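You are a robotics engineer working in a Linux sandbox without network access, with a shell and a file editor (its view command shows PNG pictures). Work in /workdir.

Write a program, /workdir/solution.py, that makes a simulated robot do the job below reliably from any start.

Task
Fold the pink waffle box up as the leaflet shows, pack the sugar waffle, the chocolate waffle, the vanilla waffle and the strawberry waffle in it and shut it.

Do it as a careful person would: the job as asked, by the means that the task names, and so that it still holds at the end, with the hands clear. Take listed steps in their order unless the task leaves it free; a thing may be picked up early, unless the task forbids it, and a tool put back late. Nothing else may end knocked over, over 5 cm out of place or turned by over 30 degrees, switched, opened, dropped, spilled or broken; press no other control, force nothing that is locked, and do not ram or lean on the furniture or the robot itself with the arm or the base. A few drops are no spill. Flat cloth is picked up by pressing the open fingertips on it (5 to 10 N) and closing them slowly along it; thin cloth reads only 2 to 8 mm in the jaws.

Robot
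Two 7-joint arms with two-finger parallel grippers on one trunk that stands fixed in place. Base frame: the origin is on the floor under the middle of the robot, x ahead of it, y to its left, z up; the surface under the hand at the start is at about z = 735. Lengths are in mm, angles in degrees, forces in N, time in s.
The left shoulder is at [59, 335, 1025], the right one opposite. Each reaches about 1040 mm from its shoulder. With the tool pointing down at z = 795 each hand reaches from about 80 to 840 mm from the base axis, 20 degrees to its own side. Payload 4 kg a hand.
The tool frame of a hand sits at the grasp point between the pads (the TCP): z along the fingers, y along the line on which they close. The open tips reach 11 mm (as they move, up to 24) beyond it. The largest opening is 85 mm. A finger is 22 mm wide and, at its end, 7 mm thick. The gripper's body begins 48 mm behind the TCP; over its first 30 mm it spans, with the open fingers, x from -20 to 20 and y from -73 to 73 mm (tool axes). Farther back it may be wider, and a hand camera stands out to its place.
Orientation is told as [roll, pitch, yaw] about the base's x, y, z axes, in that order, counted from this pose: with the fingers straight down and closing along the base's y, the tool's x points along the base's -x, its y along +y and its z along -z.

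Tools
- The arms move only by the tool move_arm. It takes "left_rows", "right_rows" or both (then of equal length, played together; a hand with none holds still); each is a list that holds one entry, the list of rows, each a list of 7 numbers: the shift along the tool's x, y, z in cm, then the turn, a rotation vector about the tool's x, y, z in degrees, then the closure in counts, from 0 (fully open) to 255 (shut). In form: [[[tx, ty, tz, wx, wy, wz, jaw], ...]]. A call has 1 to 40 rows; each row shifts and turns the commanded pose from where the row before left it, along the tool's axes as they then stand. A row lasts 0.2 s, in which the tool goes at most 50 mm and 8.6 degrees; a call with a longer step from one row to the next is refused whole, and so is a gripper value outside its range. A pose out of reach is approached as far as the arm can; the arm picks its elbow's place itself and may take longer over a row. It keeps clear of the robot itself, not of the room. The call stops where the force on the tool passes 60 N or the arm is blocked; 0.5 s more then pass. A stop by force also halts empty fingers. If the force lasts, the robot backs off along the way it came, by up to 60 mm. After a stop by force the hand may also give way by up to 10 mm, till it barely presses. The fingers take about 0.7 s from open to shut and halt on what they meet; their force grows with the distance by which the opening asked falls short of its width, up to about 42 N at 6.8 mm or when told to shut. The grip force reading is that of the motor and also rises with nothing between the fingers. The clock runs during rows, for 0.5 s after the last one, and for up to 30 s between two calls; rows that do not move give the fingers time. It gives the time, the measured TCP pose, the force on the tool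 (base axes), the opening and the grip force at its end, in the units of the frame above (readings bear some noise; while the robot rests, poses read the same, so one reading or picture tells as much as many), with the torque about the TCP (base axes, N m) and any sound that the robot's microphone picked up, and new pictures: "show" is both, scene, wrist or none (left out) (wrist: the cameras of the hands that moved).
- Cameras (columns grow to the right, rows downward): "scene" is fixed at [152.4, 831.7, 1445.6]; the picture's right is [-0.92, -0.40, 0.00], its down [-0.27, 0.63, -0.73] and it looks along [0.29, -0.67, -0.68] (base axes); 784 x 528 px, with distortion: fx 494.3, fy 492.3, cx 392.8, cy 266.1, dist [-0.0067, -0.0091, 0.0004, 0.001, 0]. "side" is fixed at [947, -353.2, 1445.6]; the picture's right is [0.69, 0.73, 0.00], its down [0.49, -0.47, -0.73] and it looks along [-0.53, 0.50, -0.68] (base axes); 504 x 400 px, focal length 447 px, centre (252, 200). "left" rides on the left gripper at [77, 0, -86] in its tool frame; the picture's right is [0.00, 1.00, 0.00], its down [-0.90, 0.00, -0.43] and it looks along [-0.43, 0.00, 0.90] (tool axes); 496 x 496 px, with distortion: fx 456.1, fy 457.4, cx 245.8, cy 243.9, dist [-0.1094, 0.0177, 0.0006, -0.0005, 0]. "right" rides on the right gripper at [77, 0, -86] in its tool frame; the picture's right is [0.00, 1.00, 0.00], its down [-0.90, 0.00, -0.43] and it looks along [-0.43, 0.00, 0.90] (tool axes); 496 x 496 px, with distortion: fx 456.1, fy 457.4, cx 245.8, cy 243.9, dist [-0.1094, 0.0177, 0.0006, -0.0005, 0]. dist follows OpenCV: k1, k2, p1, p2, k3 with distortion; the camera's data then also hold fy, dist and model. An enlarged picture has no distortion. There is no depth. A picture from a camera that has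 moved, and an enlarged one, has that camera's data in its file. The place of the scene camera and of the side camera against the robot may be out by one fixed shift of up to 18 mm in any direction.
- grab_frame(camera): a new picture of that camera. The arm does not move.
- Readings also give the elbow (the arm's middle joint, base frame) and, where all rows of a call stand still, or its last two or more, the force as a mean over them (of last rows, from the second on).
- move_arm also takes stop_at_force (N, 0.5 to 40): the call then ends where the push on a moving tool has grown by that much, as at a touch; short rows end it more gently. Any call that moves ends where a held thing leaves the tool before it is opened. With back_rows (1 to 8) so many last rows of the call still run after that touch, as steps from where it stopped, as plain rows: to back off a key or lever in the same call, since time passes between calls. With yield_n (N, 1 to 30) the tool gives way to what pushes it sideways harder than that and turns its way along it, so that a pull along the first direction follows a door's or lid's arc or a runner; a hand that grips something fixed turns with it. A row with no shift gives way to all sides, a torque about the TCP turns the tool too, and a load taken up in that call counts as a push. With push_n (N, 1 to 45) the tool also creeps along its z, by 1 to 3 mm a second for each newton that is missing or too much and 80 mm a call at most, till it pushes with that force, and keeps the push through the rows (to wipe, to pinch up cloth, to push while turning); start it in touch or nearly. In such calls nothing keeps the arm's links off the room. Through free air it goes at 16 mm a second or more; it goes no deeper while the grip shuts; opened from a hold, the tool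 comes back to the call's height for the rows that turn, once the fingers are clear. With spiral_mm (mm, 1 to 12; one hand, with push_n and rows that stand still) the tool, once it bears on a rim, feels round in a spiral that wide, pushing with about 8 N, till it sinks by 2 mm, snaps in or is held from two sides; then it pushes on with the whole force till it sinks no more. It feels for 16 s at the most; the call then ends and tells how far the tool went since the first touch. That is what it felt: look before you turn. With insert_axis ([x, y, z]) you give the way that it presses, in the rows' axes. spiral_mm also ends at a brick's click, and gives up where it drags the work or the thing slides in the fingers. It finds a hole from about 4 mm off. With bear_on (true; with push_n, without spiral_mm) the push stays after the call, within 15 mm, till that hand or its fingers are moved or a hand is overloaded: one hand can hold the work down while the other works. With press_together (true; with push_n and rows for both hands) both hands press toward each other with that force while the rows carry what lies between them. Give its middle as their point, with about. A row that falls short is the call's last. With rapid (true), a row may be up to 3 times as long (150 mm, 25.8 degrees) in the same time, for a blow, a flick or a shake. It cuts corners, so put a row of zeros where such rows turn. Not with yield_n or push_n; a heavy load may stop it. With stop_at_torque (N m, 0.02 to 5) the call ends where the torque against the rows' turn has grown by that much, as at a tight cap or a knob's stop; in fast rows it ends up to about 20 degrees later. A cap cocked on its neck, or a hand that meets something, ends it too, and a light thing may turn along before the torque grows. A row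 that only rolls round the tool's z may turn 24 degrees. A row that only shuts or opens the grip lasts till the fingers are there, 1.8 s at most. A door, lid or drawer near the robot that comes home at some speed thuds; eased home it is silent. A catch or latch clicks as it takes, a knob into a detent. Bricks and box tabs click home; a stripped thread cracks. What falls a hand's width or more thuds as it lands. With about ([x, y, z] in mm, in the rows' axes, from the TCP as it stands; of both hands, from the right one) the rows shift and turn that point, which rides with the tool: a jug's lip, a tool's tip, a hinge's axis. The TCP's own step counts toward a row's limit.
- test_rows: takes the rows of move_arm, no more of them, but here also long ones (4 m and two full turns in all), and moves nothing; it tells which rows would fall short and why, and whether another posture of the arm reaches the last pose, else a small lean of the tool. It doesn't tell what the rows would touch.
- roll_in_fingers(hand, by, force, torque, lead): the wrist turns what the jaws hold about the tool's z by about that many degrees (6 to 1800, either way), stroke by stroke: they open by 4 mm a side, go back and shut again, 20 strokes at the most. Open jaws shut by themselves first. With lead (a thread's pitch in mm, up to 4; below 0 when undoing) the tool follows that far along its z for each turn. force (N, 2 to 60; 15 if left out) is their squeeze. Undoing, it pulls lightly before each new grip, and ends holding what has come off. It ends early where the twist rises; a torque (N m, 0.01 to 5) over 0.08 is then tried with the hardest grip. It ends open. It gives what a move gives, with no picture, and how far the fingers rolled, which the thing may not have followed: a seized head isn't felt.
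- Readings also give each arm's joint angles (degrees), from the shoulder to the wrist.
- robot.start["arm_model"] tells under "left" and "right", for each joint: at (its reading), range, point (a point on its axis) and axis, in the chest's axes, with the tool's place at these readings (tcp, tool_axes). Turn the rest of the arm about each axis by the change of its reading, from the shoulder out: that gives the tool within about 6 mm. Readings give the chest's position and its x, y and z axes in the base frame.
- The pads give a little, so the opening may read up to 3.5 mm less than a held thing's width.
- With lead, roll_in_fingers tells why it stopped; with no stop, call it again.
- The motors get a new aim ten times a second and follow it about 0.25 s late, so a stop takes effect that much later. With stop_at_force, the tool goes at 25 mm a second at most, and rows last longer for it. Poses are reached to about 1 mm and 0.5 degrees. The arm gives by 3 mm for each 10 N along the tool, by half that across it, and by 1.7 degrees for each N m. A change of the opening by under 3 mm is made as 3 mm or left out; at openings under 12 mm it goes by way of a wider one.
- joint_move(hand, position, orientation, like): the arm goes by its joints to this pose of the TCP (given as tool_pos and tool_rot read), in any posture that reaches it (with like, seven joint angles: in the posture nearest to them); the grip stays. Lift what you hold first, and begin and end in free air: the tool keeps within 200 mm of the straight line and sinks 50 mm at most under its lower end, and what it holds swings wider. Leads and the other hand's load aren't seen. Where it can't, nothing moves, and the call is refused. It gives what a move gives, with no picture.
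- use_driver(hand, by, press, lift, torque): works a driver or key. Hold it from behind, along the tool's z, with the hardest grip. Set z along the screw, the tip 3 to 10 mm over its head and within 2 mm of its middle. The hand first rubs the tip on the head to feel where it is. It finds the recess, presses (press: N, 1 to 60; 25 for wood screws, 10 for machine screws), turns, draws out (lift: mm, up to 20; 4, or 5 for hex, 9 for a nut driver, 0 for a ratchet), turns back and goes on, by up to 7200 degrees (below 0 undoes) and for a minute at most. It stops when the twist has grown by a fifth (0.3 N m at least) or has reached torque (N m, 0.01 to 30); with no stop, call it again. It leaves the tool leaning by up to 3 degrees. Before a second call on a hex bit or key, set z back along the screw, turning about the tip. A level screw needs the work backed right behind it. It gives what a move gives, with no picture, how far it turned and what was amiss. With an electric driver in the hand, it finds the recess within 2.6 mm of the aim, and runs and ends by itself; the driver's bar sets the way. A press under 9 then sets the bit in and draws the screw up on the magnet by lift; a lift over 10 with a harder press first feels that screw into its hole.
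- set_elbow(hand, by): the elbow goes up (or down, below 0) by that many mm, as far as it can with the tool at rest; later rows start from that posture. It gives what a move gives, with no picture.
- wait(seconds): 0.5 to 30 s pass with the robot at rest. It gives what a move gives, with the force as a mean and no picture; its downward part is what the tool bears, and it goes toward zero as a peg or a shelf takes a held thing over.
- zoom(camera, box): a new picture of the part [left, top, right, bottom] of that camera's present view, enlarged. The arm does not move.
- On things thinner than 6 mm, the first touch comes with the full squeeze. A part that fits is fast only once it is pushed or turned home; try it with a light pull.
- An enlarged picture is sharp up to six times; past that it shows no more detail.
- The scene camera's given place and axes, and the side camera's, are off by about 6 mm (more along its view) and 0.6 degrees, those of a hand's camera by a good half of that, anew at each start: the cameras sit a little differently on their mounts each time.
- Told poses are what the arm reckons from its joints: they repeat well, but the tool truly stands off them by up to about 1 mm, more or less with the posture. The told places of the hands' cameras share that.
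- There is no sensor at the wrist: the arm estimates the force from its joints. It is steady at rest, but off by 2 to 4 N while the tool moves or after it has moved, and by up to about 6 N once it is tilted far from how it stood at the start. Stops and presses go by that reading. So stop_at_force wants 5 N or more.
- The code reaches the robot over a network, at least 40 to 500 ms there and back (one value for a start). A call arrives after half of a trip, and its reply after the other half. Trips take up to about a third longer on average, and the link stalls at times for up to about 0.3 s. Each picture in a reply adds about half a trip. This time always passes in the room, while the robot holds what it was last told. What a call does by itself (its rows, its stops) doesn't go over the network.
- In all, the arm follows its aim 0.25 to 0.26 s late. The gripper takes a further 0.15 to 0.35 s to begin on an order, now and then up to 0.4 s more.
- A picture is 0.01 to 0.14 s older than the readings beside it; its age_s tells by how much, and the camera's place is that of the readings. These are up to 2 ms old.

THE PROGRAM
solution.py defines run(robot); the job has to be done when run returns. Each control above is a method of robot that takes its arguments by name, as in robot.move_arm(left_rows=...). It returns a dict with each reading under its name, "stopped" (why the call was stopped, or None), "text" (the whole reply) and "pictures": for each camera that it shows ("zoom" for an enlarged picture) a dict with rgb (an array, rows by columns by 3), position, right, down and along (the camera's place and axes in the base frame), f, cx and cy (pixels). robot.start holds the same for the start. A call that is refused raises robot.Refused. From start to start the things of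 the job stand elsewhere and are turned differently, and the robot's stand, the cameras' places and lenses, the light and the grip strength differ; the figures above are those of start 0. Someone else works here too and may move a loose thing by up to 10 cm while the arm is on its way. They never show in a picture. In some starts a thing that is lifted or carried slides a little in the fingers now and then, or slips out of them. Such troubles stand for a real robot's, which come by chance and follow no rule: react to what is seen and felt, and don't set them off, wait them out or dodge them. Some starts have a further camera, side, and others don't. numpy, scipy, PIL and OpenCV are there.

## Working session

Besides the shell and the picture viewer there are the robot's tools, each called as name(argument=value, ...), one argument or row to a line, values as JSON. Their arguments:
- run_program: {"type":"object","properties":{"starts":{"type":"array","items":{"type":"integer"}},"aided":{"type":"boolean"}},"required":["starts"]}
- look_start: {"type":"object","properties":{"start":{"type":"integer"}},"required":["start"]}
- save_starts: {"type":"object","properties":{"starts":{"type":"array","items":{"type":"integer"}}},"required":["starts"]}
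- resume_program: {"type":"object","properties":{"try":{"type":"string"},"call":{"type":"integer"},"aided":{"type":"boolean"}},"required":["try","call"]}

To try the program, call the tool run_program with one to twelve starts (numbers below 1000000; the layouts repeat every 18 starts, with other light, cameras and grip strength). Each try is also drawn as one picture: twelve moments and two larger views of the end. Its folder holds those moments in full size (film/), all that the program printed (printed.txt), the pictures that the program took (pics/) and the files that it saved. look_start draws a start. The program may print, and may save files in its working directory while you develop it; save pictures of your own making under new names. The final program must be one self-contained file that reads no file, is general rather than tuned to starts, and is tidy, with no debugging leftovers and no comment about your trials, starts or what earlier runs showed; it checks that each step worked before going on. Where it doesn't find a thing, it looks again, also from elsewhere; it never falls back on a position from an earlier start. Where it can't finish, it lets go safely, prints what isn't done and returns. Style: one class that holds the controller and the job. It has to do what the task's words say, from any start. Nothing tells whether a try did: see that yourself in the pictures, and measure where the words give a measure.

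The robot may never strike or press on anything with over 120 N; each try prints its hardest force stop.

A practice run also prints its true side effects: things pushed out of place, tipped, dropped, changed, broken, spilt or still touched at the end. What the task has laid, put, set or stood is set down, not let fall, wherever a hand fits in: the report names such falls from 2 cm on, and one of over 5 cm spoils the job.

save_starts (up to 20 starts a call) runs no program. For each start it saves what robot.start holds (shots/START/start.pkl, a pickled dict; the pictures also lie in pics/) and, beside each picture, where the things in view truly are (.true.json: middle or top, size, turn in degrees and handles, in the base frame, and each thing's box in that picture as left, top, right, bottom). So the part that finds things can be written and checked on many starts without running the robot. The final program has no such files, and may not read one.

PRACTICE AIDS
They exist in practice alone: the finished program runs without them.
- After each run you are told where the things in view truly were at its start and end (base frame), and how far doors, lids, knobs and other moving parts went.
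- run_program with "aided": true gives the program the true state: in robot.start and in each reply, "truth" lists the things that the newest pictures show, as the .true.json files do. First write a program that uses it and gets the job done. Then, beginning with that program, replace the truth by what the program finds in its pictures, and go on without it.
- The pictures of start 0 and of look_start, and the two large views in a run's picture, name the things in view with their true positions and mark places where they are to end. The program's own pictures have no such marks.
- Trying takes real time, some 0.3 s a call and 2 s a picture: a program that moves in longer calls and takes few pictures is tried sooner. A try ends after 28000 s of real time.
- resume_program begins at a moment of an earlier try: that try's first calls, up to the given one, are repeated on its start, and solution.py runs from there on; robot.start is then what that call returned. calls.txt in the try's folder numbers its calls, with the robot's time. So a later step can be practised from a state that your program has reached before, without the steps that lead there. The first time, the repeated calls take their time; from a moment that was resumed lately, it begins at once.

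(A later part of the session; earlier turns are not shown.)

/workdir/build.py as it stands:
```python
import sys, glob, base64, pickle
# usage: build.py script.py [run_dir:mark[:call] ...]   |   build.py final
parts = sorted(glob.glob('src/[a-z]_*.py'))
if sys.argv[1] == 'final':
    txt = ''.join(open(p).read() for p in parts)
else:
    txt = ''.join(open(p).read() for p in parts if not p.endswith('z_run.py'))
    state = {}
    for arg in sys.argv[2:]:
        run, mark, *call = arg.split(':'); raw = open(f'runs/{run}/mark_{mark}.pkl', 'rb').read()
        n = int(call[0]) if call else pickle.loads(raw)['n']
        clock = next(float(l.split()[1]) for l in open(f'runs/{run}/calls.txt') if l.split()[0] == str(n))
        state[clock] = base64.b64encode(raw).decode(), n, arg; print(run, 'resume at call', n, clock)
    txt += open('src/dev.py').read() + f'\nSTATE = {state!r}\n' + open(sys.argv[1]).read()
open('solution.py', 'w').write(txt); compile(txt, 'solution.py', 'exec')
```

```bash
cd /workdir && python3 build.py final && wc solution.py && sed -n 1,450p solution.py
```

```text
 1257  8616 69985 solution.py
"""Folds a roll-front waffle box from its flat blank, packs four waffles in it and shuts it.

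Box frame: origin on the table under the middle of the box's floor, y from the front wall to the lid,
x across and away from the robot, z up. A pose on the table is (x, y, yaw).
Lengths are in mm, angles in degrees, forces in N.
"""
import re

import cv2
import numpy as np
from scipy.optimize import least_squares
from scipy.spatial.transform import Rotation

LEFT, RIGHT = "left", "right"
ACROSS, UP = np.array([1.0, 0.0, 0.0]), np.array([0.0, 0.0, 1.0])
TOOL_DOWN = np.diag([-1.0, 1.0, -1.0])
TABLE = 735.0

# The arms and their grippers.
FULL_OPENING = 85.0
PAD_HALF_WIDTH, PAD_THICKNESS = 11.0, 6.5
GIVE_SIDEWAYS, GIVE_DOWN = 0.7, 0.6
WRIST_TO_TCP, SHORTEST_REACH, LONGEST_REACH = 309.5, 252.0, 700.0
PRESSING_REACH, PRESSING_MOMENT = 835.0, 25000.0
MIDDLE_YAW = {LEFT: 120.0, RIGHT: -100.0}

# How far the mount of a fixed camera and that of a hand's camera may be off: shifts, then turns.
MOUNT_DOUBT = (np.array([6.0, 6.0, 8.0, 0.3, 0.3, 0.3]), np.array([1.5, 1.5, 2.0, 0.15, 0.15, 0.15]))

# The card's colour shows this far beyond its edges.
FRINGE = 1.7

# The blank, measured between the middles of its creases.
CARD = 2.0
HALF_X, HALF_Y = 106.3, 85.5
WALL, RIM, INNER = 48.5, 5.7, 45.5
EAR_Y = 82.7
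LID, LID_HALF_X, WING, FLAP = 161.5, 102.0, 38.5, 40.0
LID_Y = HALF_Y + WALL


def strip(root, end, length):
    """The outline of a panel with these half widths at its crease and at its end."""
    return np.array([(-root, 0.0), (root, 0.0), (end, length), (-end, length)])


FRONT_EAR = np.array([(1.2, 0.0), (45.6, 0.0), (45.6, 40.0), (35.2, 58.3), (1.2, 58.3)])
BACK_EAR = np.array([(1.2, 0.0), (45.6, 0.0), (45.6, 37.0), (35.6, 54.6), (1.2, 54.6)])
WING_OUTLINE = np.array([(4.5, 0.0), (157.0, 0.0), (139.6, 39.8), (51.5, 39.8), (34.0, 31.0), (19.5, 20.3), (10.0, 10.0)])

# Each panel: the one it hangs on, its crease's place and heading there, and its outline (x along the crease).
# The floor and the back wall hang on the crease between them, and their angles count from the table.
PANELS = {
    "floor": (None, (0.0, HALF_Y), 180.0, strip(HALF_X, HALF_X, 2 * HALF_Y)),
    "far wall": ("floor", (-HALF_X, HALF_Y), 90.0, strip(EAR_Y, EAR_Y, 47.7)),
    "near wall": ("floor", (HALF_X, HALF_Y), -90.0, strip(EAR_Y, EAR_Y, 47.7)),
    "far front ear": ("far wall", (EAR_Y, 0.0), -90.0, FRONT_EAR * (-1, 1)),
    "far back ear": ("far wall", (-EAR_Y, 0.0), 90.0, BACK_EAR),
    "near front ear": ("near wall", (-EAR_Y, 0.0), 90.0, FRONT_EAR),
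    "near back ear": ("near wall", (EAR_Y, 0.0), -90.0, BACK_EAR * (-1, 1)),
    "front wall": ("floor", (0.0, 2 * HALF_Y), 0.0, strip(105.5, 105.5, WALL)),
    "rim": ("front wall", (0.0, WALL), 0.0, strip(102.5, 102.5, RIM)),
    "inner wall": ("rim", (0.0, RIM), 0.0, strip(102.5, 100.3, INNER + 0.5)),
    "back wall": (None, (0.0, HALF_Y), 0.0, strip(105.5, 105.5, WALL)),
    "lid": ("back wall", (0.0, WALL), 0.0, strip(LID_HALF_X, LID_HALF_X, LID)),
    "far wing": ("lid", (LID_HALF_X, 0.0), -90.0, WING_OUTLINE * (-1, 1)),
    "near wing": ("lid", (-LID_HALF_X, 0.0), 90.0, WING_OUTLINE),
    "flap": ("lid", (0.0, LID), 0.0, strip(96.3, 85.2, FLAP + 0.7)),
}

# The least, the usual and the greatest angles of an open box that rests on its lid, and of one that stands on its floor.
ON_LID = {"floor": (25.0, 38.0, 70.0), "back wall": (-10.0, 0.0, 10.0)}
ON_FLOOR = {"floor": (-10.0, 0.0, 10.0), "back wall": (25.0, 36.0, 70.0)}

# The other things: half sizes, and the leaflet's face from the middle of its foot.
TRAY = np.array([85.0, 125.0, 12.0])
WAFFLE = np.array([42.0, 27.5, 20.0])
POCKET_PITCH = np.array([15.6, 16.3])
LEAFLET_HALF_WIDTH, LEAFLET_SLOPE = 210.0, 0.506

# How the waffles' ridges look: their lightness against the lightest part, their redness and their yellowness.
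FLAVOURS = {"sugar": (0.88, 0.47, 0.8), "chocolate": (0.52, 0.48, 0.34),
            "vanilla": (0.84, 0.12, 0.2), "strawberry": (0.88, 0.56, 0.02)}

# Where each waffle goes in the box, and how the hand leans there so that its knuckles clear the nearest wall.
BEDS = {"sugar": (47.5, 40.0, -3.0), "chocolate": (-47.5, 40.0, -3.0),
        "vanilla": (47.5, -27.0, 6.0), "strawberry": (-47.5, -27.0, 6.0)}

# The fingertips' heights with a waffle, and the grip that holds it without leaving a dent.
CARRYING_HEIGHT, SHIFTING_HEIGHT, LOWEST_HEIGHT = 70.0, 45.0, 7.0
EMPTY_GRIP, LIGHT_GRIP = 0.8, (2.2, 6.5)

# Where the box is taken to slide it. The first of these panels that stands higher than its angle decides:
# that angle, the hand, its place in the box frame, its yaw, and the fingertips' height.
HANDLES = {"floor": (20.0, LEFT, HALF_X, 72.0, 270.0, 34.0), "back wall": (20.0, RIGHT, 0.0, RIM / 2 - HALF_Y, 0.0, 26.0),
           "far wall": (60.0, LEFT, HALF_X, 0.0, 90.0, 14.0), "near wall": (60.0, LEFT, -HALF_X, 0.0, 90.0, 14.0)}

# The outermost places of the hands in each step: hand, fingertips in the box frame, yaw, lean toward +y, opening.
STATIONS = {
    "far wall": [(RIGHT, -70, 0, 2, -90, -20, 85), (LEFT, 176, 0, 0, 0, 0, 70), (LEFT, 110, 0, 14, 90, 0, 45)],
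    "near wall": [(RIGHT, 30, 0, 2, -90, -20, 85), (LEFT, -176, 0, 0, 0, 0, 70)],
    "back ears": [(RIGHT, 0, -35, 2, -90, -20, 85), (LEFT, 141, 123, 17, 90, 0, 22), (LEFT, -141, 123, 17, 90, 0, 22)],
    "front ears": [(RIGHT, 141, -123, 17, -90, -12, 22), (RIGHT, -141, -123, 17, -90, 0, 22)],
    "front wall": [(RIGHT, 0, -206, 0, -90, 0, 60), (RIGHT, 0, -60, 9, 0, 0, 40), (LEFT, 110, 0, 14, 90, 0, 45)],
    "back wall": [(LEFT, 106, 60, 20, 270, -43, 30), (LEFT, 106, 105, 26, 270, 47, 0), (RIGHT, 0, 82, 121, -90, -35, 85)],
    "far wing": [(RIGHT, -62, 219, 2, -90, -36, 85), (LEFT, 162, 229, 0, 0, 0, 55), (LEFT, 110, 72, 34, 270, 0, 45)],
    "near wing": [(RIGHT, 25, 219, 2, -90, -36, 85), (LEFT, -162, 229, 0, 0, 0, 55)],
    "flap": [(RIGHT, 0, 195, 2, -90, -36, 85), (LEFT, 0, 356, 0, 270, 0, 70)],
    "setting upright": [(LEFT, 106, 78, 32, 270, 29, 30), (LEFT, 106, 60, 20, 270, -10, 30)],
    "packing": [(RIGHT, 46, 40, 12, 0, 0, 58), (RIGHT, -46, -27, 16, 0, 0, 58)],
    "lid": [(LEFT, 0, 348, 45, 180, 33, 76), (LEFT, 0, 55, 26, 180, 33, 76)],
}
# The steps that are best done at one place, with the pose of the box that suits the arms best.
STAGES = [(("far wall", "near wall", "back ears", "front ears", "front wall", "back wall"), (480.0, 220.0, 0.0)),
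          (("far wing", "near wing", "flap", "setting upright", "packing", "lid"), (480.0, 50.0, 0.0))]


def sin(angle):
    return np.sin(np.radians(angle))


def cos(angle):
    return np.cos(np.radians(angle))


def turn(axis, angle):
    """The matrix of a turn about an axis."""
    return cv2.Rodrigues(np.radians(angle) * np.asarray(axis, float))[0]


def wrap(angle, period=360.0):
    return (angle + period / 2) % period - period / 2


def attitude(yaw, lean_x=0.0, lean_y=0.0):
    """Tool axes for fingers that point down, with the wrist leaning toward +x and +y."""
    return turn([-lean_y, lean_x, 0.0], 1.0) @ turn(UP, yaw) @ TOOL_DOWN


def attitude_of(axes):
    """The yaw and the two leans that give these tool axes."""
    back = -axes[:, 2]
    lean = np.degrees(np.arccos(np.clip(back[2], -1, 1))) * back[:2] / max(np.hypot(*back[:2]), 1e-9)
    upright = turn([lean[1], -lean[0], 0.0], 1.0) @ axes @ TOOL_DOWN
    return np.array([np.degrees(np.arctan2(upright[1, 0], upright[0, 0])), *lean])


def tip_reach(opening):
    """How far the fingertips stand beyond the TCP."""
    return 23.7 - 0.94 * (56.96 - np.sqrt(57.15 ** 2 - (opening / 2 - 4.7) ** 2))


def hand_corners(opening):
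    """The outermost points of a hand and its camera, in the tool frame."""
    tip, knuckle = tip_reach(opening), opening / 2 + 33.0
    half = np.array([(11, opening / 2 + PAD_THICKNESS, tip), (-11, opening / 2 + PAD_THICKNESS, tip),
                     (20, knuckle, tip - 37), (-20, knuckle, tip - 37), (20, max(knuckle, 62), -45), (-20, max(knuckle, 62), -45),
                     (-55, 20, -104), (99, 17, -85), (78, 47, -140)])
    return np.vstack([half, half * (1, -1, 1)])


def placed(poses, points):
    """Points of a thing in the base frame, for one pose of it or for an array of poses."""
    x, y, yaw = np.moveaxis(np.asarray(poses, float)[..., None], -2, 0)
    u, v, w = np.asarray(points, float).T
    return np.stack([x + u * cos(yaw) - v * sin(yaw), y + u * sin(yaw) + v * cos(yaw), TABLE + w + 0 * x], -1)


def within(pose, points):
    """Points of the base frame in the frame of a thing."""
    return (points - [pose[0], pose[1], TABLE]) @ turn(UP, pose[2])


def grid(*axes):
    """All combinations of these values, one to a row."""
    return np.stack(np.meshgrid(*axes, indexing="ij"), -1).reshape(-1, len(axes))


def steps(reach, step):
    return np.arange(-(reach // step), reach // step + 1) * step


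def panel_frames(angles):
    """The axes and the origin of each panel in the box frame, with the creases at these angles."""
    frames = {None: (np.eye(3), CARD / 2 * UP)}
    for name, (parent, crease, heading, _) in PANELS.items():
        axes, origin = frames[parent]
        frames[name] = axes @ turn(UP, heading) @ turn(ACROSS, angles[name]), origin + axes[:, :2] @ crease
    return np.array([frames[name][0] for name in PANELS]), np.array([frames[name][1] for name in PANELS])


def folded(angles, panels, points):
    """Points, each given in the frame of its panel, in the box frame."""
    axes, origins = panel_frames(angles)
    return np.einsum("nij,nj->ni", axes[panels], points) + origins[panels]


def edge_points(spacing):
    """Points along the panels' outlines: their panels, places and directions."""
    rows = []
    for panel, (*_, outline) in enumerate(PANELS.values()):
        for start, end in zip(outline, np.roll(outline, -1, 0)):
            length = np.linalg.norm(end - start)
            rows += [(panel, *(start + (end - start) * (i + 0.5) / (length // spacing)), 0.0, *(end - start) / length, 0.0)
                     for i in range(int(length // spacing))]
    rows = np.array(rows)
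    return rows[:, 0].astype(int), rows[:, 1:4], rows[:, 4:]


# ---------------------------------------------------------------- pictures

def make_view(camera, picture):
    """A picture without its distortion, with its pixels sorted by colour."""
    lens = np.array([[picture["f"], 0, picture["cx"]], [0, picture.get("fy", picture["f"]), picture["cy"]], [0, 0, 1]], float)
    rgb = cv2.undistort(np.ascontiguousarray(picture["rgb"]), lens, np.array(picture.get("dist", np.zeros(5)), float))
    red, green, blue = np.moveaxis(cv2.GaussianBlur(rgb.astype(np.float32), (0, 0), 0.8) + 4.0, -1, 0)
    redness, yellowness = np.log(red / green), np.log(green / blue)
    return {"camera": camera, "lens": lens, "rgb": rgb, "redness": redness, "yellowness": yellowness, "light": green,
            "position": np.array(picture["position"], float),
            "axes": np.array([picture["right"], picture["down"], picture["along"]], float),
            "pink": (redness > 0.24) & (yellowness < 0.3) & (red > 40),
            "wood": (redness > 0.18) & (yellowness > 0.36) & (red > 40),
            "blue": (redness < -0.03) & (yellowness < 0.05) & (green > 15) & (green < 90),
            "white": (np.abs(redness) < 0.17) & (yellowness < 0.3) & (green > 95)}


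def in_camera(view, mount, points):
    """Points in a camera's axes, given its mount's error: a shift and a rotation vector."""
    return ((points - view["position"]) @ view["axes"].T - mount[:3]) @ turn(mount[3:], 1.0)


def to_pixels(view, points):
    """Where points, given in a camera's axes, show in its picture."""
    depth = np.where(points[..., 2:] > 10.0, points[..., 2:], 1e-3)
    return points[..., :2] / depth * view["lens"].diagonal()[:2] + view["lens"][:2, 2]


def sample(image, pixels):
    """The picture's values at these pixels, interpolated; zero outside it."""
    flat = np.clip(pixels.reshape(-1, 2), -9, 9999).astype(np.float32)
    flat = np.vstack([flat, np.zeros((1000 - len(flat) % 1000, 2), np.float32)]).reshape(-1, 1000, 2)
    values = cv2.remap(image.astype(np.float32), flat, None, cv2.INTER_LINEAR)
    return values.ravel()[:pixels.size // 2].reshape(pixels.shape[:-1])


def silhouette(view, polygons):
    """The pixels that polygons, given in a camera's axes, cover."""
    mask = np.zeros(view["pink"].shape, np.uint8)
    for polygon in polygons:
        corners = []
        for start, end in zip(polygon, np.roll(polygon, -1, 0)):
            if start[2] > 15.0:
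                corners.append(start)
            if (start[2] > 15.0) != (end[2] > 15.0):
                corners.append(start + (end - start) * (15.0 - start[2]) / (end[2] - start[2]))
        if corners:
            cv2.fillPoly(mask, [np.round(to_pixels(view, np.array(corners)) * 8).astype(np.int32)], 1, shift=3)
    return mask


def soften(misses, scale):
    """Residuals whose squares grow slowly beyond this scale, so that false matches count little."""
    return np.sign(misses) * scale * np.sqrt(np.log1p((misses / scale) ** 2))


class WaffleBoxJob:
    """The controller of the two arms and the job that they do."""

    def __init__(self, robot):
        self.robot = robot
        self.reading = robot.start
        chest = np.array(robot.start["chest axes"], float).T
        self.shoulder = {hand: robot.start["chest position"] + chest @ robot.start["arm_model"][hand]["point"][1] for hand in (LEFT, RIGHT)}
        self.aim = {hand: self.pose(hand) for hand in (LEFT, RIGHT)}
        self.opening = {hand: FULL_OPENING for hand in (LEFT, RIGHT)}
        self.relief = {}
        self.clicks = 0
        self.carrying = False
        self.laid = set()
        self.mounts = {camera: np.zeros(6) for camera in robot.start["pictures"]}
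        self.angles = dict.fromkeys(PANELS, 0.0)
        self.box, self.tray, self.leaflet = np.zeros(3), None, None

    # ---------------------------------------------------------------- arms

    def pose(self, hand):
        """The measured TCP and tool axes."""
        angles = Rotation.from_euler("xyz", self.reading[hand + "_tool_rot"], degrees=True)
        return np.array(self.reading[hand + "_tool_pos"], float), angles.as_matrix() @ TOOL_DOWN

    def force(self, hand):
        return np.array(self.reading[hand + "_wrist_force"], float)

    def move(self, hand, way, step=45.0, **options):
        """Goes straight through the waypoints (TCP, axes[, opening]); a repeated one waits for a row.

        Tells whether the hand got to the end. Card that slides off the fingers stops a call, but not the move;
        nor does a waffle that only slides in them.
        """
        place, axes = self.aim[hand]
        poses, rows = [], []
        for goal, goal_axes, *opening in way:
            self.opening[hand] = opening[0] if opening else self.opening[hand]
            jaw = int(round(255 * (1 - self.opening[hand] / FULL_OPENING)))
            rotation = Rotation.from_matrix(axes.T @ goal_axes).as_rotvec(degrees=True)
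            count = int(max(1, np.ceil(np.linalg.norm(goal - place) / step), np.ceil(np.linalg.norm(rotation) / 8.0)))
            shift, rotation = (goal - place) / count, rotation / count
            for _ in range(count):
                rows.append([*map(float, axes.T @ shift / 10), *map(float, rotation), jaw])
                place, axes = place + shift, axes @ turn(rotation, 1.0)
                poses.append((place, axes, self.opening[hand]))
        self.aim[hand] = place, axes
        for first in range(0, len(rows), 40):
            self.reading = self.robot.move_arm(**{hand + "_rows": [rows[first:first + 40]]}, **options)
            self.clicks += str(self.reading.get("heard")).count("click")
            if self.carrying and self.reading[hand + "_gripper_force"] < EMPTY_GRIP:
                self.carrying = False
                raise RuntimeError("a waffle has slipped out of the fingers")
            if self.reading["stopped"] or "out of reach" in self.reading["text"]:
                self.aim[hand] = self.pose(hand)
                slid = re.search(r"row (\d+).*held thing", self.reading["stopped"] or "")
                if not slid:
                    return False
                return self.move(hand, poses[first + int(slid[1]):] or poses[-1:], step, **options)
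        return True

    def shift(self, hand, by, step=45.0, **options):
        place, axes = self.aim[hand]
        return self.move(hand, [(place + by, axes)], step, **options)

    def rest(self, seconds):
        self.reading = self.robot.wait(seconds=seconds)

    def travel(self, hand, goal, goal_axes, opening=None, height=130.0):
        """Rises to this height over the table, crosses over, turning the way the wrist allows, and comes down."""
        place, axes = self.aim[hand]
        level = TABLE + height + tip_reach(0.0)
        start = np.array([place[0], place[1], max(place[2], level)])
        end = np.array([goal[0], goal[1], max(goal[2], level)])
        first, last = attitude_of(axes), attitude_of(goal_axes)
        first[0], last[0] = MIDDLE_YAW[hand] + wrap(np.array([first[0], last[0]]) - MIDDLE_YAW[hand])
        count = int(max(np.linalg.norm(end - start) / 44, np.linalg.norm(last - first) / 7.8)) + 1
        way = [(start + t * (end - start), attitude(*(first + t * (last - first)))) for t in np.linspace(0, 1, count + 1)]
        opening = self.opening[hand] if opening is None else opening
        way = [way[0]] + [(*pose, opening) for pose in way[1:] + [(goal, goal_axes)]]
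        if not self.move(hand, way):
            raise RuntimeError(f"the {hand} hand did not get to its place")

    def swing_to(self, hand, goal, goal_axes):
        """Goes by the joints to a pose in free air, into a posture with the elbow outward and room for the wrist to turn."""
        mirror = 1.0 if hand == RIGHT else -1.0
        bearing = mirror * np.degrees(np.arctan2(*(goal - self.shoulder[hand])[1::-1]))
        like = [bearing - 20.0, 35.0, -30.0, 85.0, 15.0, 65.0, min(160.0 + mirror * attitude_of(goal_axes)[0] - bearing, 165.0)]
        orientation = Rotation.from_matrix(goal_axes @ TOOL_DOWN).as_euler("xyz", degrees=True)
        try:
            self.reading = self.robot.joint_move(hand=hand, position=goal.tolist(), orientation=orientation.tolist(), like=[*map(float, like)])
        except self.robot.Refused:
            self.travel(hand, goal, goal_axes)
        self.aim[hand] = self.pose(hand)

    # ---------------------------------------------------------------- box frame

    def at(self, x, y, z):
        """A point of the box frame in the base frame."""
        return np.array([*self.box[:2], TABLE]) + self.along(x, y, z)

    def along(self, x, y, z):
        """A vector of the box frame in the base frame."""
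        return turn(UP, self.box[2]) @ [x, y, z]

    def axes(self, yaw, lean_x=0.0, lean_y=0.0):
        """An attitude that is told in the box frame."""
        return turn(UP, self.box[2]) @ attitude(yaw, lean_x, lean_y)

    @staticmethod
    def tip_at(point, axes, opening):
        """The TCP pose that puts the middle between the fingertips over a point, their lowest corner at its height."""
        drop = PAD_HALF_WIDTH * abs(axes[2, 0]) + (opening / 2 + PAD_THICKNESS) * abs(axes[2, 1])
        return point + drop * UP - tip_reach(opening) * axes[:, 2], axes

    def confirm_box(self):
        """Refines the box's pose from new views; it must not have changed much."""
        before = self.box
        if not self.locate_box(self.take()) or np.linalg.norm(self.box - before) > 12.0:
            raise RuntimeError("the box is not where it was")

    def approach(self, hand, goal, goal_axes, opening, height=70.0):
        """Travels to over a pose at the box, higher if its floor is raised, and comes down if the box is still there."""
        height += HALF_Y * sin(self.angles["floor"])
        self.travel(hand, np.array([*goal[:2], TABLE + height + tip_reach(0.0)]), goal_axes, opening, height)
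        self.confirm_box()
        if not self.move(hand, [(goal, goal_axes)]):
            raise RuntimeError(f"the {hand} hand met something over the box")

    def hold(self, hand, x, y, axes, push=34.0, against=(0.0, 0.0), height=70.0, level=CARD):
        """Presses the card on the table with both fingertips, till that hand is lifted off.

        The arm pushes sideways as it gives; that push is taken out, or turned against the one to come.
        """
        self.approach(hand, *self.tip_at(self.at(x, y, level + 3), axes, FULL_OPENING), FULL_OPENING, height)
        free = self.force(hand)
        most = min(push, PRESSING_MOMENT / np.linalg.norm((self.aim[hand][0] - self.shoulder[hand])[:2]))
        for push in (float(most), 0.8 * float(most)):
            press = dict(push_n=push, bear_on=True, insert_axis=[float(v) for v in -UP @ axes])
            self.move(hand, [self.aim[hand]] * 4, **press)
            sideways = (self.force(hand) - free - self.along(*against, 0.0)) * [1, 1, 0]
            if self.move(hand, [(self.aim[hand][0] + GIVE_SIDEWAYS * sideways, axes)] * 3, **press):
                break
        self.relief[hand] = GIVE_DOWN * push * UP - GIVE_SIDEWAYS * sideways
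        self.confirm_box()
        if (self.force(hand) - free)[2] < 0.4 * push:
            raise RuntimeError(f"the {hand} hand does not hold the box down")

    def lift_off(self, hand):
        """Unloads a hand that presses along the way it was loaded, so that it drags nothing, and lifts it."""
        start = self.pose(hand)[0]
        place, axes = self.aim[hand]
        eased = place + self.relief.pop(hand, 0.0)
        self.move(hand, [(eased, axes), (eased + 25.0 * UP, axes)], step=10.0)
        for _ in range(2):
            self.aim[hand] = self.pose(hand)
            if self.aim[hand][0][2] > start[2] + 12:
                break
            self.shift(hand, 25.0 * UP, step=12.5)
        self.aim[hand] = self.pose(hand)

    def drag(self, handle, goal):
        """Takes the box by a standing wall and slides it to a new pose (x, y, yaw)."""
        hand, x, y, yaw, tips = handle
        axes = self.axes(yaw)
        place = self.tip_at(self.at(x, y, tips), axes, 0.0)[0]
        over = place + 4.0 * np.sign(self.along(x, y, 0.0) @ axes[:, 1]) * axes[:, 1]
        self.approach(hand, over, axes, 45.0)
        self.move(hand, [(over, axes, 20.0), (place, axes, 0.0)] + [(place, axes)] * 4)
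        origin = self.at(0, 0, 0)
        change = np.r_[goal[:2] - self.box[:2], 0.0]
        swing = wrap(goal[2] - self.box[2])
        way = [(origin + t * change + turn(UP, t * swing) @ (place - origin), turn(UP, t * swing) @ axes)
               for t in np.linspace(0, 1, 2 + int(max(np.linalg.norm(change) / 20, abs(swing) / 4)))]
        self.box = np.array(goal, float)
        self.move(hand, way + way[-1:] + [(*way[-1], 45.0)] * 4)

    # ---------------------------------------------------------------- finding things

    def seen(self, view, points):
        """Points of the base frame in the axes of a view's camera."""
        return in_camera(view, self.mounts[view["camera"]], points)

    def agreement(self, views, colour, poses, inside, outside=None):
        """For each pose of a thing: how well its points show in its colour, and those around it as table."""
```

```bash
cd /workdir && sed -n 450,860p solution.py
```

```text
        """For each pose of a thing: how well its points show in its colour, and those around it as table."""
        score = np.zeros(len(poses))
        for view in views:
            own, wood = view[colour].astype(np.float32), view["wood"].astype(np.float32)
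            for points, image in ((inside, own - 2 * wood), (outside, 0.5 * wood - own)):
                for first in range(0, len(poses) * (points is not None), 5000):
                    pixels = to_pixels(view, self.seen(view, placed(poses[first:first + 5000], points)))
                    score[first:first + 5000] += sample(image, pixels).mean(1)
        return score

    def search(self, views, colour, around, reach, swing, inside, outside=None, step=12.0):
        """The pose of a thing that agrees best with the views, and how well it does."""
        best = np.asarray(around, float)
        for _ in range(3):
            poses = best + grid(steps(reach, step), steps(reach, step), steps(swing, step / 3))
            score = self.agreement(views, colour, poses, inside, outside)
            best = poses[np.argmax(score - 1e-5 * np.linalg.norm(poses - best, axis=1))]
            reach, swing, step = 1.5 * step, step / 2, step / 3
        return best, score.max()

    def patch(self, views, colour, size, height=0.0):
        """The middle of the square of this size, on the table in reach, that shows most of a colour."""
        xs, ys = np.arange(150.0, 900.0, 10.0), np.arange(-600.0, 800.0, 10.0)
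        points = grid(xs, ys, [TABLE + height])
        votes = sum(sample(view[colour] - 1.0 * view["wood"], to_pixels(view, self.seen(view, points))) for view in views)
        votes = cv2.blur(np.maximum(votes, -0.2).reshape(len(xs), len(ys)), (int(size / 10),) * 2)
        return np.array([*points[np.argmax(votes), :2], 0.0])

    def box_points(self, **changes):
        """Points all over the box as it is folded now, or with some angles changed, in the box frame."""
        panels, points, _ = edge_points(24.0)
        middles = np.array([[*outline.mean(0), 0.0] for *_, outline in PANELS.values()])
        return folded({**self.angles, **changes}, panels, points + 0.05 * (middles[panels] - points))

    def box_mask(self, view):
        """The pixels of a view that the box should cover."""
        faces = [np.c_[outline, np.full(len(outline), side * CARD / 2)] @ axes.T + origin
                 for axes, origin, (*_, outline) in zip(*panel_frames(self.angles), PANELS.values()) for side in (-1, 1)]
        return silhouette(view, [self.seen(view, placed(self.box, face)) for face in faces])

    def outline_matches(self, view, reach):
        """Pairs the box's outline, as it should show, with the nearest edges between pink and table.

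        Gives the points' panels, their places in them, the outline's normals and the edges' pixels.
        """
        panels, points, directions = edge_points(5.0)

        def shown(which, local):
            return self.seen(view, placed(self.box, folded(self.angles, which, local)))

        mask = self.box_mask(view)
        middle = shown(panels, points)
        pixels = to_pixels(view, middle)
        normals = (to_pixels(view, shown(panels, points + directions)) - pixels)[:, ::-1] * (1, -1)
        normals /= np.linalg.norm(normals, axis=1, keepdims=True) + 1e-9
        normals *= np.sign(sample(mask, pixels - 4 * normals) - sample(mask, pixels + 4 * normals))[:, None]
        face = np.sign(np.sum((to_pixels(view, shown(panels, points + UP)) - pixels) * normals, 1))
        points = points + face[:, None] * CARD / 2 * UP
        pixels = to_pixels(view, shown(panels, points))
        keep = (middle[:, 2] > 40) & (sample(mask, pixels + 2 * normals) < 0.2) & (sample(mask, pixels - 4 * normals) > 0.8)
        keep &= sample(mask, pixels + 7 * normals) < 0.2

        scale = view["lens"][0, 0] / np.maximum(middle[:, 2], 40.0)
        fringe = (FRINGE * scale + 0.3)[:, None] * normals
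        offsets = steps(min(45.0, np.max(scale[keep], initial=1.0) * reach + 2.0), 1.0)
        line = (pixels + fringe)[:, None] + offsets[:, None] * normals[:, None]
        level = sample(view["yellowness"], line) - 0.33
        inward = (2.5 + 1.5 * scale)[:, None, None] * normals[:, None]
        edge = (level < 0) & (np.roll(level, -1, 1) >= 0) & (np.abs(offsets) < scale[:, None] * reach + 1.0)
        edge &= (sample(view["pink"], line - inward) > 0.9) & (sample(view["wood"], line + 3 * normals[:, None]) > 0.9)
        edge[:, -1] = False
        rows = np.flatnonzero(keep & edge.any(1))
        nearest = np.argmin(np.where(edge, np.abs(offsets + 0.5), np.inf), 1)[rows]
        offset = offsets[nearest] + level[rows, nearest] / (level[rows, nearest] - level[rows, nearest + 1])
        return panels[rows], points[rows], normals[rows], pixels[rows] + offset[:, None] * normals[rows]

    def fit_box(self, views, creases=(), cameras=(), reaches=(12.0, 6.0, 3.0)):
        """Fits the box's pose, the angles of some creases and the mounts of some cameras to its outline.

        Gives the length of outline that agrees.
        """
        def state():
            return np.r_[self.box, [self.angles[name] for name in creases], *[self.mounts[name] for name in cameras]]

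        def adopt(values):
            self.box = values[:3].copy()
            self.angles.update(zip(creases, values[3:]))
            self.mounts.update(zip(cameras, values[3 + len(creases):].reshape(-1, 6).copy()))

        def misses(values):
            adopt(values)
            result = []
            for view, (panels, points, normals, pixels) in zip(views, matches):
                shown = self.seen(view, placed(self.box, folded(self.angles, panels, points)))
                scale = view["lens"][0, 0] / shown[:, 2]
                result.append(np.sum((to_pixels(view, shown) - pixels) * normals, 1) / np.hypot(0.8, 0.7 * scale))
            return np.concatenate(result)

        expected = np.r_[state()[:3 + len(creases)], np.zeros(6 * len(cameras))]
        doubt = np.r_[3.0, 3.0, 1.0, [4.0] * len(creases), *[MOUNT_DOUBT[name in (LEFT, RIGHT)] for name in cameras]]
        for reach in reaches:
            matches = [self.outline_matches(view, reach) for view in views]
            softness = max(1.0, reach / 4)
            fit = least_squares(lambda values: np.r_[soften(misses(values), softness), (values - expected) / doubt],
                                state(), method="lm", diff_step=1e-5, x_scale=doubt, ftol=1e-4)
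            agreeing = np.abs(misses(fit.x)) < 1.5
        return 5.0 * agreeing.sum()

    def true_cameras(self, views):
        """Fits the cameras' mounts to the box's outline: first on the hands, then the fixed ones, which may be far off."""
        near = [view for view in views if view["camera"] in (LEFT, RIGHT)]
        self.box, _ = self.search(near, "pink", self.box, 60.0, 8.0, self.box_points())
        self.fit_box(near, cameras=(LEFT, RIGHT), reaches=(25.0, 12.0))
        for camera in self.mounts.keys() - {LEFT, RIGHT}:
            own = [view for view in views if view["camera"] == camera]
            shown, _ = self.search(own, "pink", self.box, 72.0, 0.0, self.box_points())
            self.mounts[camera][:3] += own[0]["axes"][:, :2] @ (self.box - shown)[:2]
        self.fit_box(views, cameras=list(self.mounts), reaches=(12.0, 12.0, 6.0, 3.0))

    def take(self, *cameras):
        """New views from these cameras, or from all."""
        return [make_view(name, self.robot.grab_frame(camera=name)["pictures"][name]) for name in cameras or self.mounts]

    def track(self, views, colour, pose, inside, outside=None):
        """A thing's pose, which is changed only where another one agrees clearly better with the views."""
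        best, score = self.search(views, colour, pose, 120.0, 30.0, inside, outside, step=15.0)
        return best if score > self.agreement(views, colour, pose[None], inside, outside)[0] + 0.25 else pose

    def on_table_colour(self, view):
        """The share of the box's points that a view shows as table, of those that it shows as table or box."""
        pixels = to_pixels(view, self.seen(view, placed(self.box, self.box_points())))
        wood, pink = sample(view["wood"], pixels).sum(), sample(view["pink"], pixels).sum()
        return wood / (wood + pink + 30.0)

    def scan_crease(self, views, crease):
        """Sets a crease to the angle with which the box covers most pink and least table."""
        expected, scores = self.angles[crease], {}
        for angle in np.r_[expected, np.arange(0.0, 125.0, 8.0)]:
            self.angles[crease] = angle
            scores[angle] = -2.0 * abs(angle - expected)
            for view in views:
                mask = self.box_mask(view).astype(bool)
                area = (np.linalg.norm(view["position"] - self.at(0, 0, 0)) / view["lens"][0, 0]) ** 2
                scores[angle] += min(area, 1.5) * (int(view["pink"][mask].sum()) - int(view["wood"][mask].sum()))
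        self.angles[crease] = max(scores, key=scores.get)

    def locate_box(self, views, creases=()):
        """Updates the box's pose and the angles of these creases; tells whether the views bear them out.

        A lid that is nearly shut has no outline of its own, so its angle is told only by what it covers.
        """
        for crease in creases:
            self.scan_crease(views, crease)
        before = self.box
        self.box = self.track(views, "pink", self.box, self.box_points())
        if self.box is not before:
            self.fit_box(views, reaches=(25.0, 12.0))
            for crease in creases:
                self.scan_crease(views, crease)
        raised = [crease for crease in PANELS if crease in (*creases, "floor") and crease != "lid" and self.angles[crease] > 0.0]
        outline = self.fit_box(views, raised)
        return outline > 400.0 and max(map(self.on_table_colour, views)) < 0.3

    def locate_tray(self, views):
        """Finds the tray, or follows it if it has been moved."""
        ring = np.vstack([grid(np.linspace(-0.9, 0.9, 10), [-1, 1], [1]), grid([-1, 1], np.linspace(-0.9, 0.9, 10), [1])])
        points = np.vstack([ring * (TRAY - (4, 4, 2)), ring * (TRAY - (12, 12, 7))]), ring * (TRAY + (10, 10, -12))
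        if self.tray is None:
            pose, score = self.search(views, "blue", self.patch(views, "blue", 200.0), 110.0, 90.0, *points)
            self.tray = pose if score > 0.6 else None
        else:
            self.tray = self.track(views, "blue", self.tray, *points)

    def locate_leaflet(self, views):
        """Finds the leaflet, or follows it if it has been moved."""
        across = np.linspace(-1, 1, 13) * (LEAFLET_HALF_WIDTH - 4)
        face = grid(across, [3.0, 8.0, 50.0, 110.0])
        points = np.c_[LEAFLET_SLOPE * face[:, 1], face], grid([-5.0, -20.0], across, [0.0])
        if self.leaflet is None:
            middle = self.patch([view for view in views if view["camera"] in (LEFT, RIGHT)], "white", 200.0)
            pose, score = self.search(views, "white", middle - (100.0, 0.0, 0.0), 200.0, 45.0, *points, step=18.0)
            self.leaflet = pose if score > 0.6 else None
        else:
            self.leaflet = self.track(views, "white", self.leaflet, *points)

    def locate_neighbours(self, views):
        self.locate_tray(views)
        self.locate_leaflet(views)

    def find_waffles(self, view, middle, top=24.0, reach=220.0):
        """The waffles around a point whose tops lie about this high over the table: pose, top and flavour, clearest first.

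        They are known by their five by three dark pockets, and told apart by the colour of the ridges.
        One whose pockets show clearly too large or too small lies higher or lower than that.
        """
        offsets = steps(reach, 1.0)
        pixels = to_pixels(view, self.seen(view, placed((*middle[:2], 0.0), grid(offsets, offsets, [top]))))
        red = sample(view["rgb"][..., 0], pixels).reshape(len(offsets), -1)
        light = np.log(red + 8.0)
        depth = cv2.GaussianBlur(light, (0, 0), 5.0) - cv2.GaussianBlur(light, (0, 0), 1.3)
        contrast = np.sqrt(cv2.GaussianBlur(depth ** 2, (0, 0), 4.0) + 0.07 ** 2)
        depth = cv2.GaussianBlur(np.tanh(2.0 * depth / contrast), (0, 0), 1.0)
        pockets = grid(steps(2, 1.0), steps(1, 1.0), [0.0]) * (*POCKET_PITCH, 0.0)
        ridges = np.vstack([grid(np.arange(-2.5, 3), steps(1, 1.0), [0.0]), grid(steps(2, 1.0), np.arange(-1.5, 2), [0.0])])
        ridges *= (*POCKET_PITCH, 0.0)

        def score(poses, size=1.0):
            values = [sample(depth, placed(poses, size * points)[..., 1::-1] + reach).mean(1) for points in (pockets, ridges)]
            return values[0] - values[1]

        smooth = cv2.GaussianBlur(depth, (0, 0), 2.5)
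        spots = np.argwhere((smooth == cv2.dilate(smooth, np.ones((7, 7)))) & (smooth > 0.3)) - reach
        poses = np.array([(*spot, yaw) for spot in spots for yaw in np.arange(0.0, 180.0, 4.0)]).reshape(-1, 3)
        waffles = []
        for pose in poses[np.argsort(-score(poses))[:200]]:
            for step in (1.0, 0.3):
                near = pose + step * grid(*[steps(3, 1.0)] * 3)
                pose = near[np.argmax(score(near))]
            waffles.append(max((score(pose[None], size)[0], size, *pose) for size in 1.0 + steps(0.13, 0.02)))
        found = []
        for value, size, x, y, yaw in sorted(waffles, reverse=True):
            shown = np.array([middle[0] + x, middle[1] + y, yaw])
            point = np.array([*shown[:2], TABLE + top])
            if abs(size - 1.0) > 0.05:
                point = view["position"] + (point - view["position"]) / size
            pose, height = np.array([*point[:2], yaw]), point[2] - TABLE
            overlaps = any(np.all(np.abs(within(other, placed(pose, pockets))) < WAFFLE, 1).any() for other, *_ in found)
            if value > 1.15 and not overlaps:
                found.append((pose, height, self.flavour(view, placed(shown, size * ridges + top * UP))))
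        return found

    def flavour(self, view, ridges):
        pixels = to_pixels(view, self.seen(view, ridges))
        light, redness, yellowness = (sample(view[name], pixels) for name in ("light", "redness", "yellowness"))
        look = np.array([np.median(light) / np.percentile(light, 85), np.median(redness), np.median(yellowness)])
        return min(FLAVOURS, key=lambda flavour: np.linalg.norm(look - FLAVOURS[flavour]))
    # ---------------------------------------------------------------- folding

    def flap_poses(self, hinge, outward, yaw, opening):
        """Gives a function for the poses of a hand that works on a flap with the sides of its two fingers.

        Its arguments: how far the fingers' near sides stand out from the crease, the height of their tips,
        by how much the first finger is higher than the second, and by how much it is nearer to the crease.
        """
        outward = turn(UP, self.box[2]) @ [*outward, 0.0]
        along = np.cross(UP, outward)
        span = opening + PAD_THICKNESS

        def pose(out, height, higher=0.0, nearer=0.0):
            axes = turn(outward, np.degrees(higher / span)) @ turn(UP, np.degrees(nearer / span)) @ self.axes(yaw)
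            point = self.at(*hinge, height) + outward * (out + PAD_HALF_WIDTH)
            return point - tip_reach(opening) * axes[:, 2], axes

        return pose, outward

    def catch_edge(self, hand, pose, outward, length, opening, push=9.0, height=70.0):
        """Gets the fingers' sides behind the edge of a flap that lies flat on the table.

        One finger bears on the edge and lifts it by friction; then the other, still down on the table,
        takes the edge over well above its tip. Gives the table's height, the edge's distance from the
        crease, and the rows of that handover.
        """
        lead = 5.0
        self.travel(hand, *pose(length + 10, 5.0, -0.8, lead), opening, height)
        free = self.force(hand)
        self.move(hand, [pose(length + 10, -5.0, -0.8, lead)], step=2.5, stop_at_force=6.0)
        floor = self.pose(hand)[0][2] - pose(length + 10, 0.0, -0.8, lead)[0][2] - 0.4
        out = length + lead / 2 - push * GIVE_SIDEWAYS
        self.move(hand, [pose(length + 8, floor, -0.8, lead), pose(out, floor, -0.8, lead)], step=2.5)
        for _ in range(2):
            missing = push - (self.force(hand) - free) @ outward
            if abs(missing) < 2.0:
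                break
            out -= np.clip(missing * GIVE_SIDEWAYS, -4, 4)
            self.move(hand, [pose(out, floor, -0.8, lead)], step=2.5)
        way = [pose(out - 0.4 * t, floor + 3.5 * t, -0.8 + 7 * t, lead) for t in np.linspace(0.25, 1, 4)]
        way += [pose(out - 0.4, floor + 3.5, 6.2, lead * t) for t in np.linspace(0.5, -1, 4)]
        way += [pose(out - 1.0 - 0.5 * t, floor + 3.5 + 2.5 * t, 6.2 * (1 - t), -lead) for t in np.linspace(0.33, 1, 3)]
        return floor, out - lead / 2 + push * GIVE_SIDEWAYS, way

    def fold_flap(self, hand, hinge, outward, length, angle, yaw, opening=70.0, dwell=7.0):
        """Folds a flat flap over to this angle and keeps it there till the crease has set."""
        pose, outward = self.flap_poses(hinge, outward, yaw, opening)
        floor, edge, way = self.catch_edge(hand, pose, outward, length, opening)
        overlap = 9.0
        for a in np.arange(25.0, 86.0, 6.0):
            squeeze = np.interp(a, [25, 45, 85], [6.5, 5.0, 1.0])
            way.append(pose(length * cos(a) + (edge - length) - squeeze, floor + length * sin(a) - overlap))
        radius = length - overlap - 2
        over = [pose(radius * cos(a) + (edge - length) - 1.0 * sin(a), floor + 1 + radius * sin(a) + 0.5 * cos(a))
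                for a in np.linspace(92, angle, 2 + int((angle - 92) / 8))]
        self.move(hand, way + over)
        self.rest(dwell)
        self.move(hand, over[::-2] + [pose(18.0, floor + radius), pose(18.0, floor + length + 12)])

    def fold_ear(self, hand, side, end, axes):
        """Swings an ear inward with one finger, while the other backs its side wall from outside."""
        angle = 146.0

        def pose(a, opening, gap=0.0):
            pushing = min(1.0, a / 90.0)
            inward = 40 * sin(a) - (gap + 10.0) * (1 - pushing) - PAD_THICKNESS * (a <= 90) * pushing
            along = 40 * cos(a) + PAD_HALF_WIDTH * pushing
            middle = self.at(side * (HALF_X - inward + opening / 2), end * (EAR_Y + along), 17.0)
            return (*self.tip_at(middle, axes, opening), opening)

        def backed(a):
            return max(40 * sin(a) + 2.0, 16.0)

        self.travel(hand, *pose(0.0, 22.0, 14.0), height=70.0)
        way = [pose(a, 22.0) for a in (0.0, 15.0, 30.0)] + [pose(30.0, opening) for opening in (29.0, 36.0, 43.0, 50.0, 50.0)]
        way += [pose(a, 50.0) for a in np.linspace(45, 105, 5)]
        way += [pose(a, backed(a) + 6 * (angle - a) / (angle - 105)) for a in np.linspace(105, angle, 5)[1:]]
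        self.move(hand, way)
        self.rest(4.5)
        self.move(hand, [pose(120.0, 50.0), pose(100.0, 50.0), pose(80.0, 50.0), pose(62.0, 50.0)])

    def raise_front(self, hand):
        """Lifts the front wall, with the rim and the inner wall that hang on it, off the table and stands it up."""
        length, opening = WALL + RIM + INNER, 60.0
        pose, outward = self.flap_poses((0, -HALF_Y), (0, -1), -90.0, opening)
        floor, edge, way = self.catch_edge(hand, pose, outward, length, opening, push=7.0)
        for a in np.arange(11.0, 88.0, 4.0):
            radius = np.interp(a, [10, 30], [length - 1, length - 3])
            squeeze = np.interp(a, [10, 45, 85], [5.0, 4.0, 1.0])
            overlap = np.interp(a, [10, 50, 85], [9.0, 11.0, 18.0])
            way.append(pose(radius * cos(a) + (edge - length) - squeeze, floor + radius * sin(a) - overlap))
        self.move(hand, way)
        self.rest(2.0)
        self.move(hand, [pose(40.0, 70.0), pose(100.0, 55.0), pose(115.0, 55.0)], step=20.0)

    def straddle(self, outer, height, opening, lean=0.0):
        """The pose of a hand across the front wall, given the y of its outer finger's pad."""
        return (*self.tip_at(self.at(0, outer + opening / 2 * cos(lean), height), self.axes(0, -8, lean), opening), opening)

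    def roll_front(self, hand):
        """Rolls the inner wall over the ears with one finger, till the other has come down outside the front wall."""
        self.move(hand, [self.straddle(-236.0, 55.0, 46.0)])
        way = [self.straddle(-196.0, 62.0, 46.0), self.straddle(-164.0, 74.0, 46.0)]
        way += [self.straddle(-129 + 38 * cos(a) - PAD_THICKNESS, 51 + 33 * sin(a), 46.0) for a in np.linspace(95, 0, 9)]
        self.move(hand, way, step=12.0)

    def regain_front(self, hand):
        """Stands a rolled front wall that has sprung back up again, with one finger over its inner wall."""
        self.travel(hand, *self.straddle(-175.0, 20.0, 40.0, -35.0), height=70.0)
        way = [self.straddle(-125.0, 20.0, 40.0, -35.0), self.straddle(-88.0, 32.0, 40.0, -35.0)]
        self.move(hand, way + [self.straddle(-88.0, 32.0, 40.0, lean) for lean in np.linspace(-30, 0, 7)], step=8.0)

    def pinch_front(self, hand):
        """Pinches the inner wall against the front wall.

        First the hand rises, so that the tabs ride over the floor; then it pinches again as it sinks, so that they enter their slots.
        """
        outer = -HALF_Y - CARD / 2
        place, axes = self.aim[hand]
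        way = [(np.r_[place[:2], self.straddle(outer, 36.0, 46.0)[0][2]], axes), self.straddle(outer, 30.0, 38.0)]
        for _ in range(3):
            if not self.move(hand, way + [self.straddle(outer, 8.0, 38.0)], step=5.0, stop_at_force=22.0):
                raise RuntimeError("the fingers met something at the front wall")
            way = [self.straddle(outer, 8.0, opening) for opening in np.linspace(34, 4, 7)]
            self.move(hand, way + [self.straddle(outer + 2.0, height, 4.0) for height in (8, 8, 10, 12, 14, 16, 16, 16)])
            if self.reading[hand + "_width"] < 10.5:
                break
            way = [self.straddle(outer, 16.0, 38.0)] * 4
        way = [self.straddle(outer - 6.0, height, 20.0) for height in (16, 16, 16, 16, 25, 34, 34, 30)]
        self.move(hand, way + [self.straddle(outer + 2.0, height, 4.0) for height in (26, 22, 18, 14, 10, 6, 6)])
        place, axes = self.pose(hand)
        self.move(hand, [(place, axes)] * 2 + [(place, axes, 30.0)] * 4 + [self.straddle(outer - 11.0, 80.0, 30.0)])

    def lock_front(self, hand):
        """Presses the rim down, till the inner wall's two tabs have clicked into their slots; that squares the sides."""
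        over = self.tip_at(self.at(0, -HALF_Y + RIM / 2, WALL + 13), self.axes(0), 0.0)
        self.travel(hand, *over, 0.0, height=70.0)
        self.move(hand, [over] * 3)
        for depth in (17.0, 12.0):
            if self.clicks < 2:
                self.shift(hand, -depth * UP, step=3.0, stop_at_force=25.0)
        self.move(hand, [over], step=15.0)
        if self.clicks < 2:
            raise RuntimeError("the inner wall's tabs have not clicked home")
        self.angles.update(dict.fromkeys(("far wall", "near wall", "far front ear", "near front ear"), 89.5))

    def make_wall(self, side):
        self.hold(RIGHT, -70 if side > 0 else 30, 0, self.axes(-90, 0, -20), against=(0 if side > 0 else 3, 0))
        self.fold_flap(LEFT, (side * HALF_X, 0), (side, 0), WALL, 140.0, 0.0)

    def make_ears(self, end):
        """Swings in those of the two ears at this end of the box that are not yet in."""
        if end > 0:
            self.hold(RIGHT, 0, -35, self.axes(-90, 0, -20), push=20.0)
        else:
            self.hold(LEFT, 0, 88, self.axes(0, 10), push=20.0)
        for side, name in ((1, "far"), (-1, "near")):
            if end > 0 and self.angles[name + " back ear"] < 60.0:
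                self.fold_ear(LEFT, side, end, self.axes(90))
            if end < 0 and self.angles[name + " front ear"] < 60.0:
                self.fold_ear(RIGHT, side, end, self.axes(-90, 0, -12 if side > 0 else 0))

    def make_front(self):
        self.hold(LEFT, 0, 88, self.axes(0, 10))
        self.clicks = 0
        if self.angles["rim"] + self.angles["inner wall"] < 50.0:
            self.raise_front(RIGHT)
            self.roll_front(RIGHT)
        elif self.angles["front wall"] < 70.0:
            self.regain_front(RIGHT)
        else:
            self.travel(RIGHT, *self.straddle(-97.5, 62.0, 46.0), height=70.0)
        self.pinch_front(RIGHT)
        self.lock_front(RIGHT)
```

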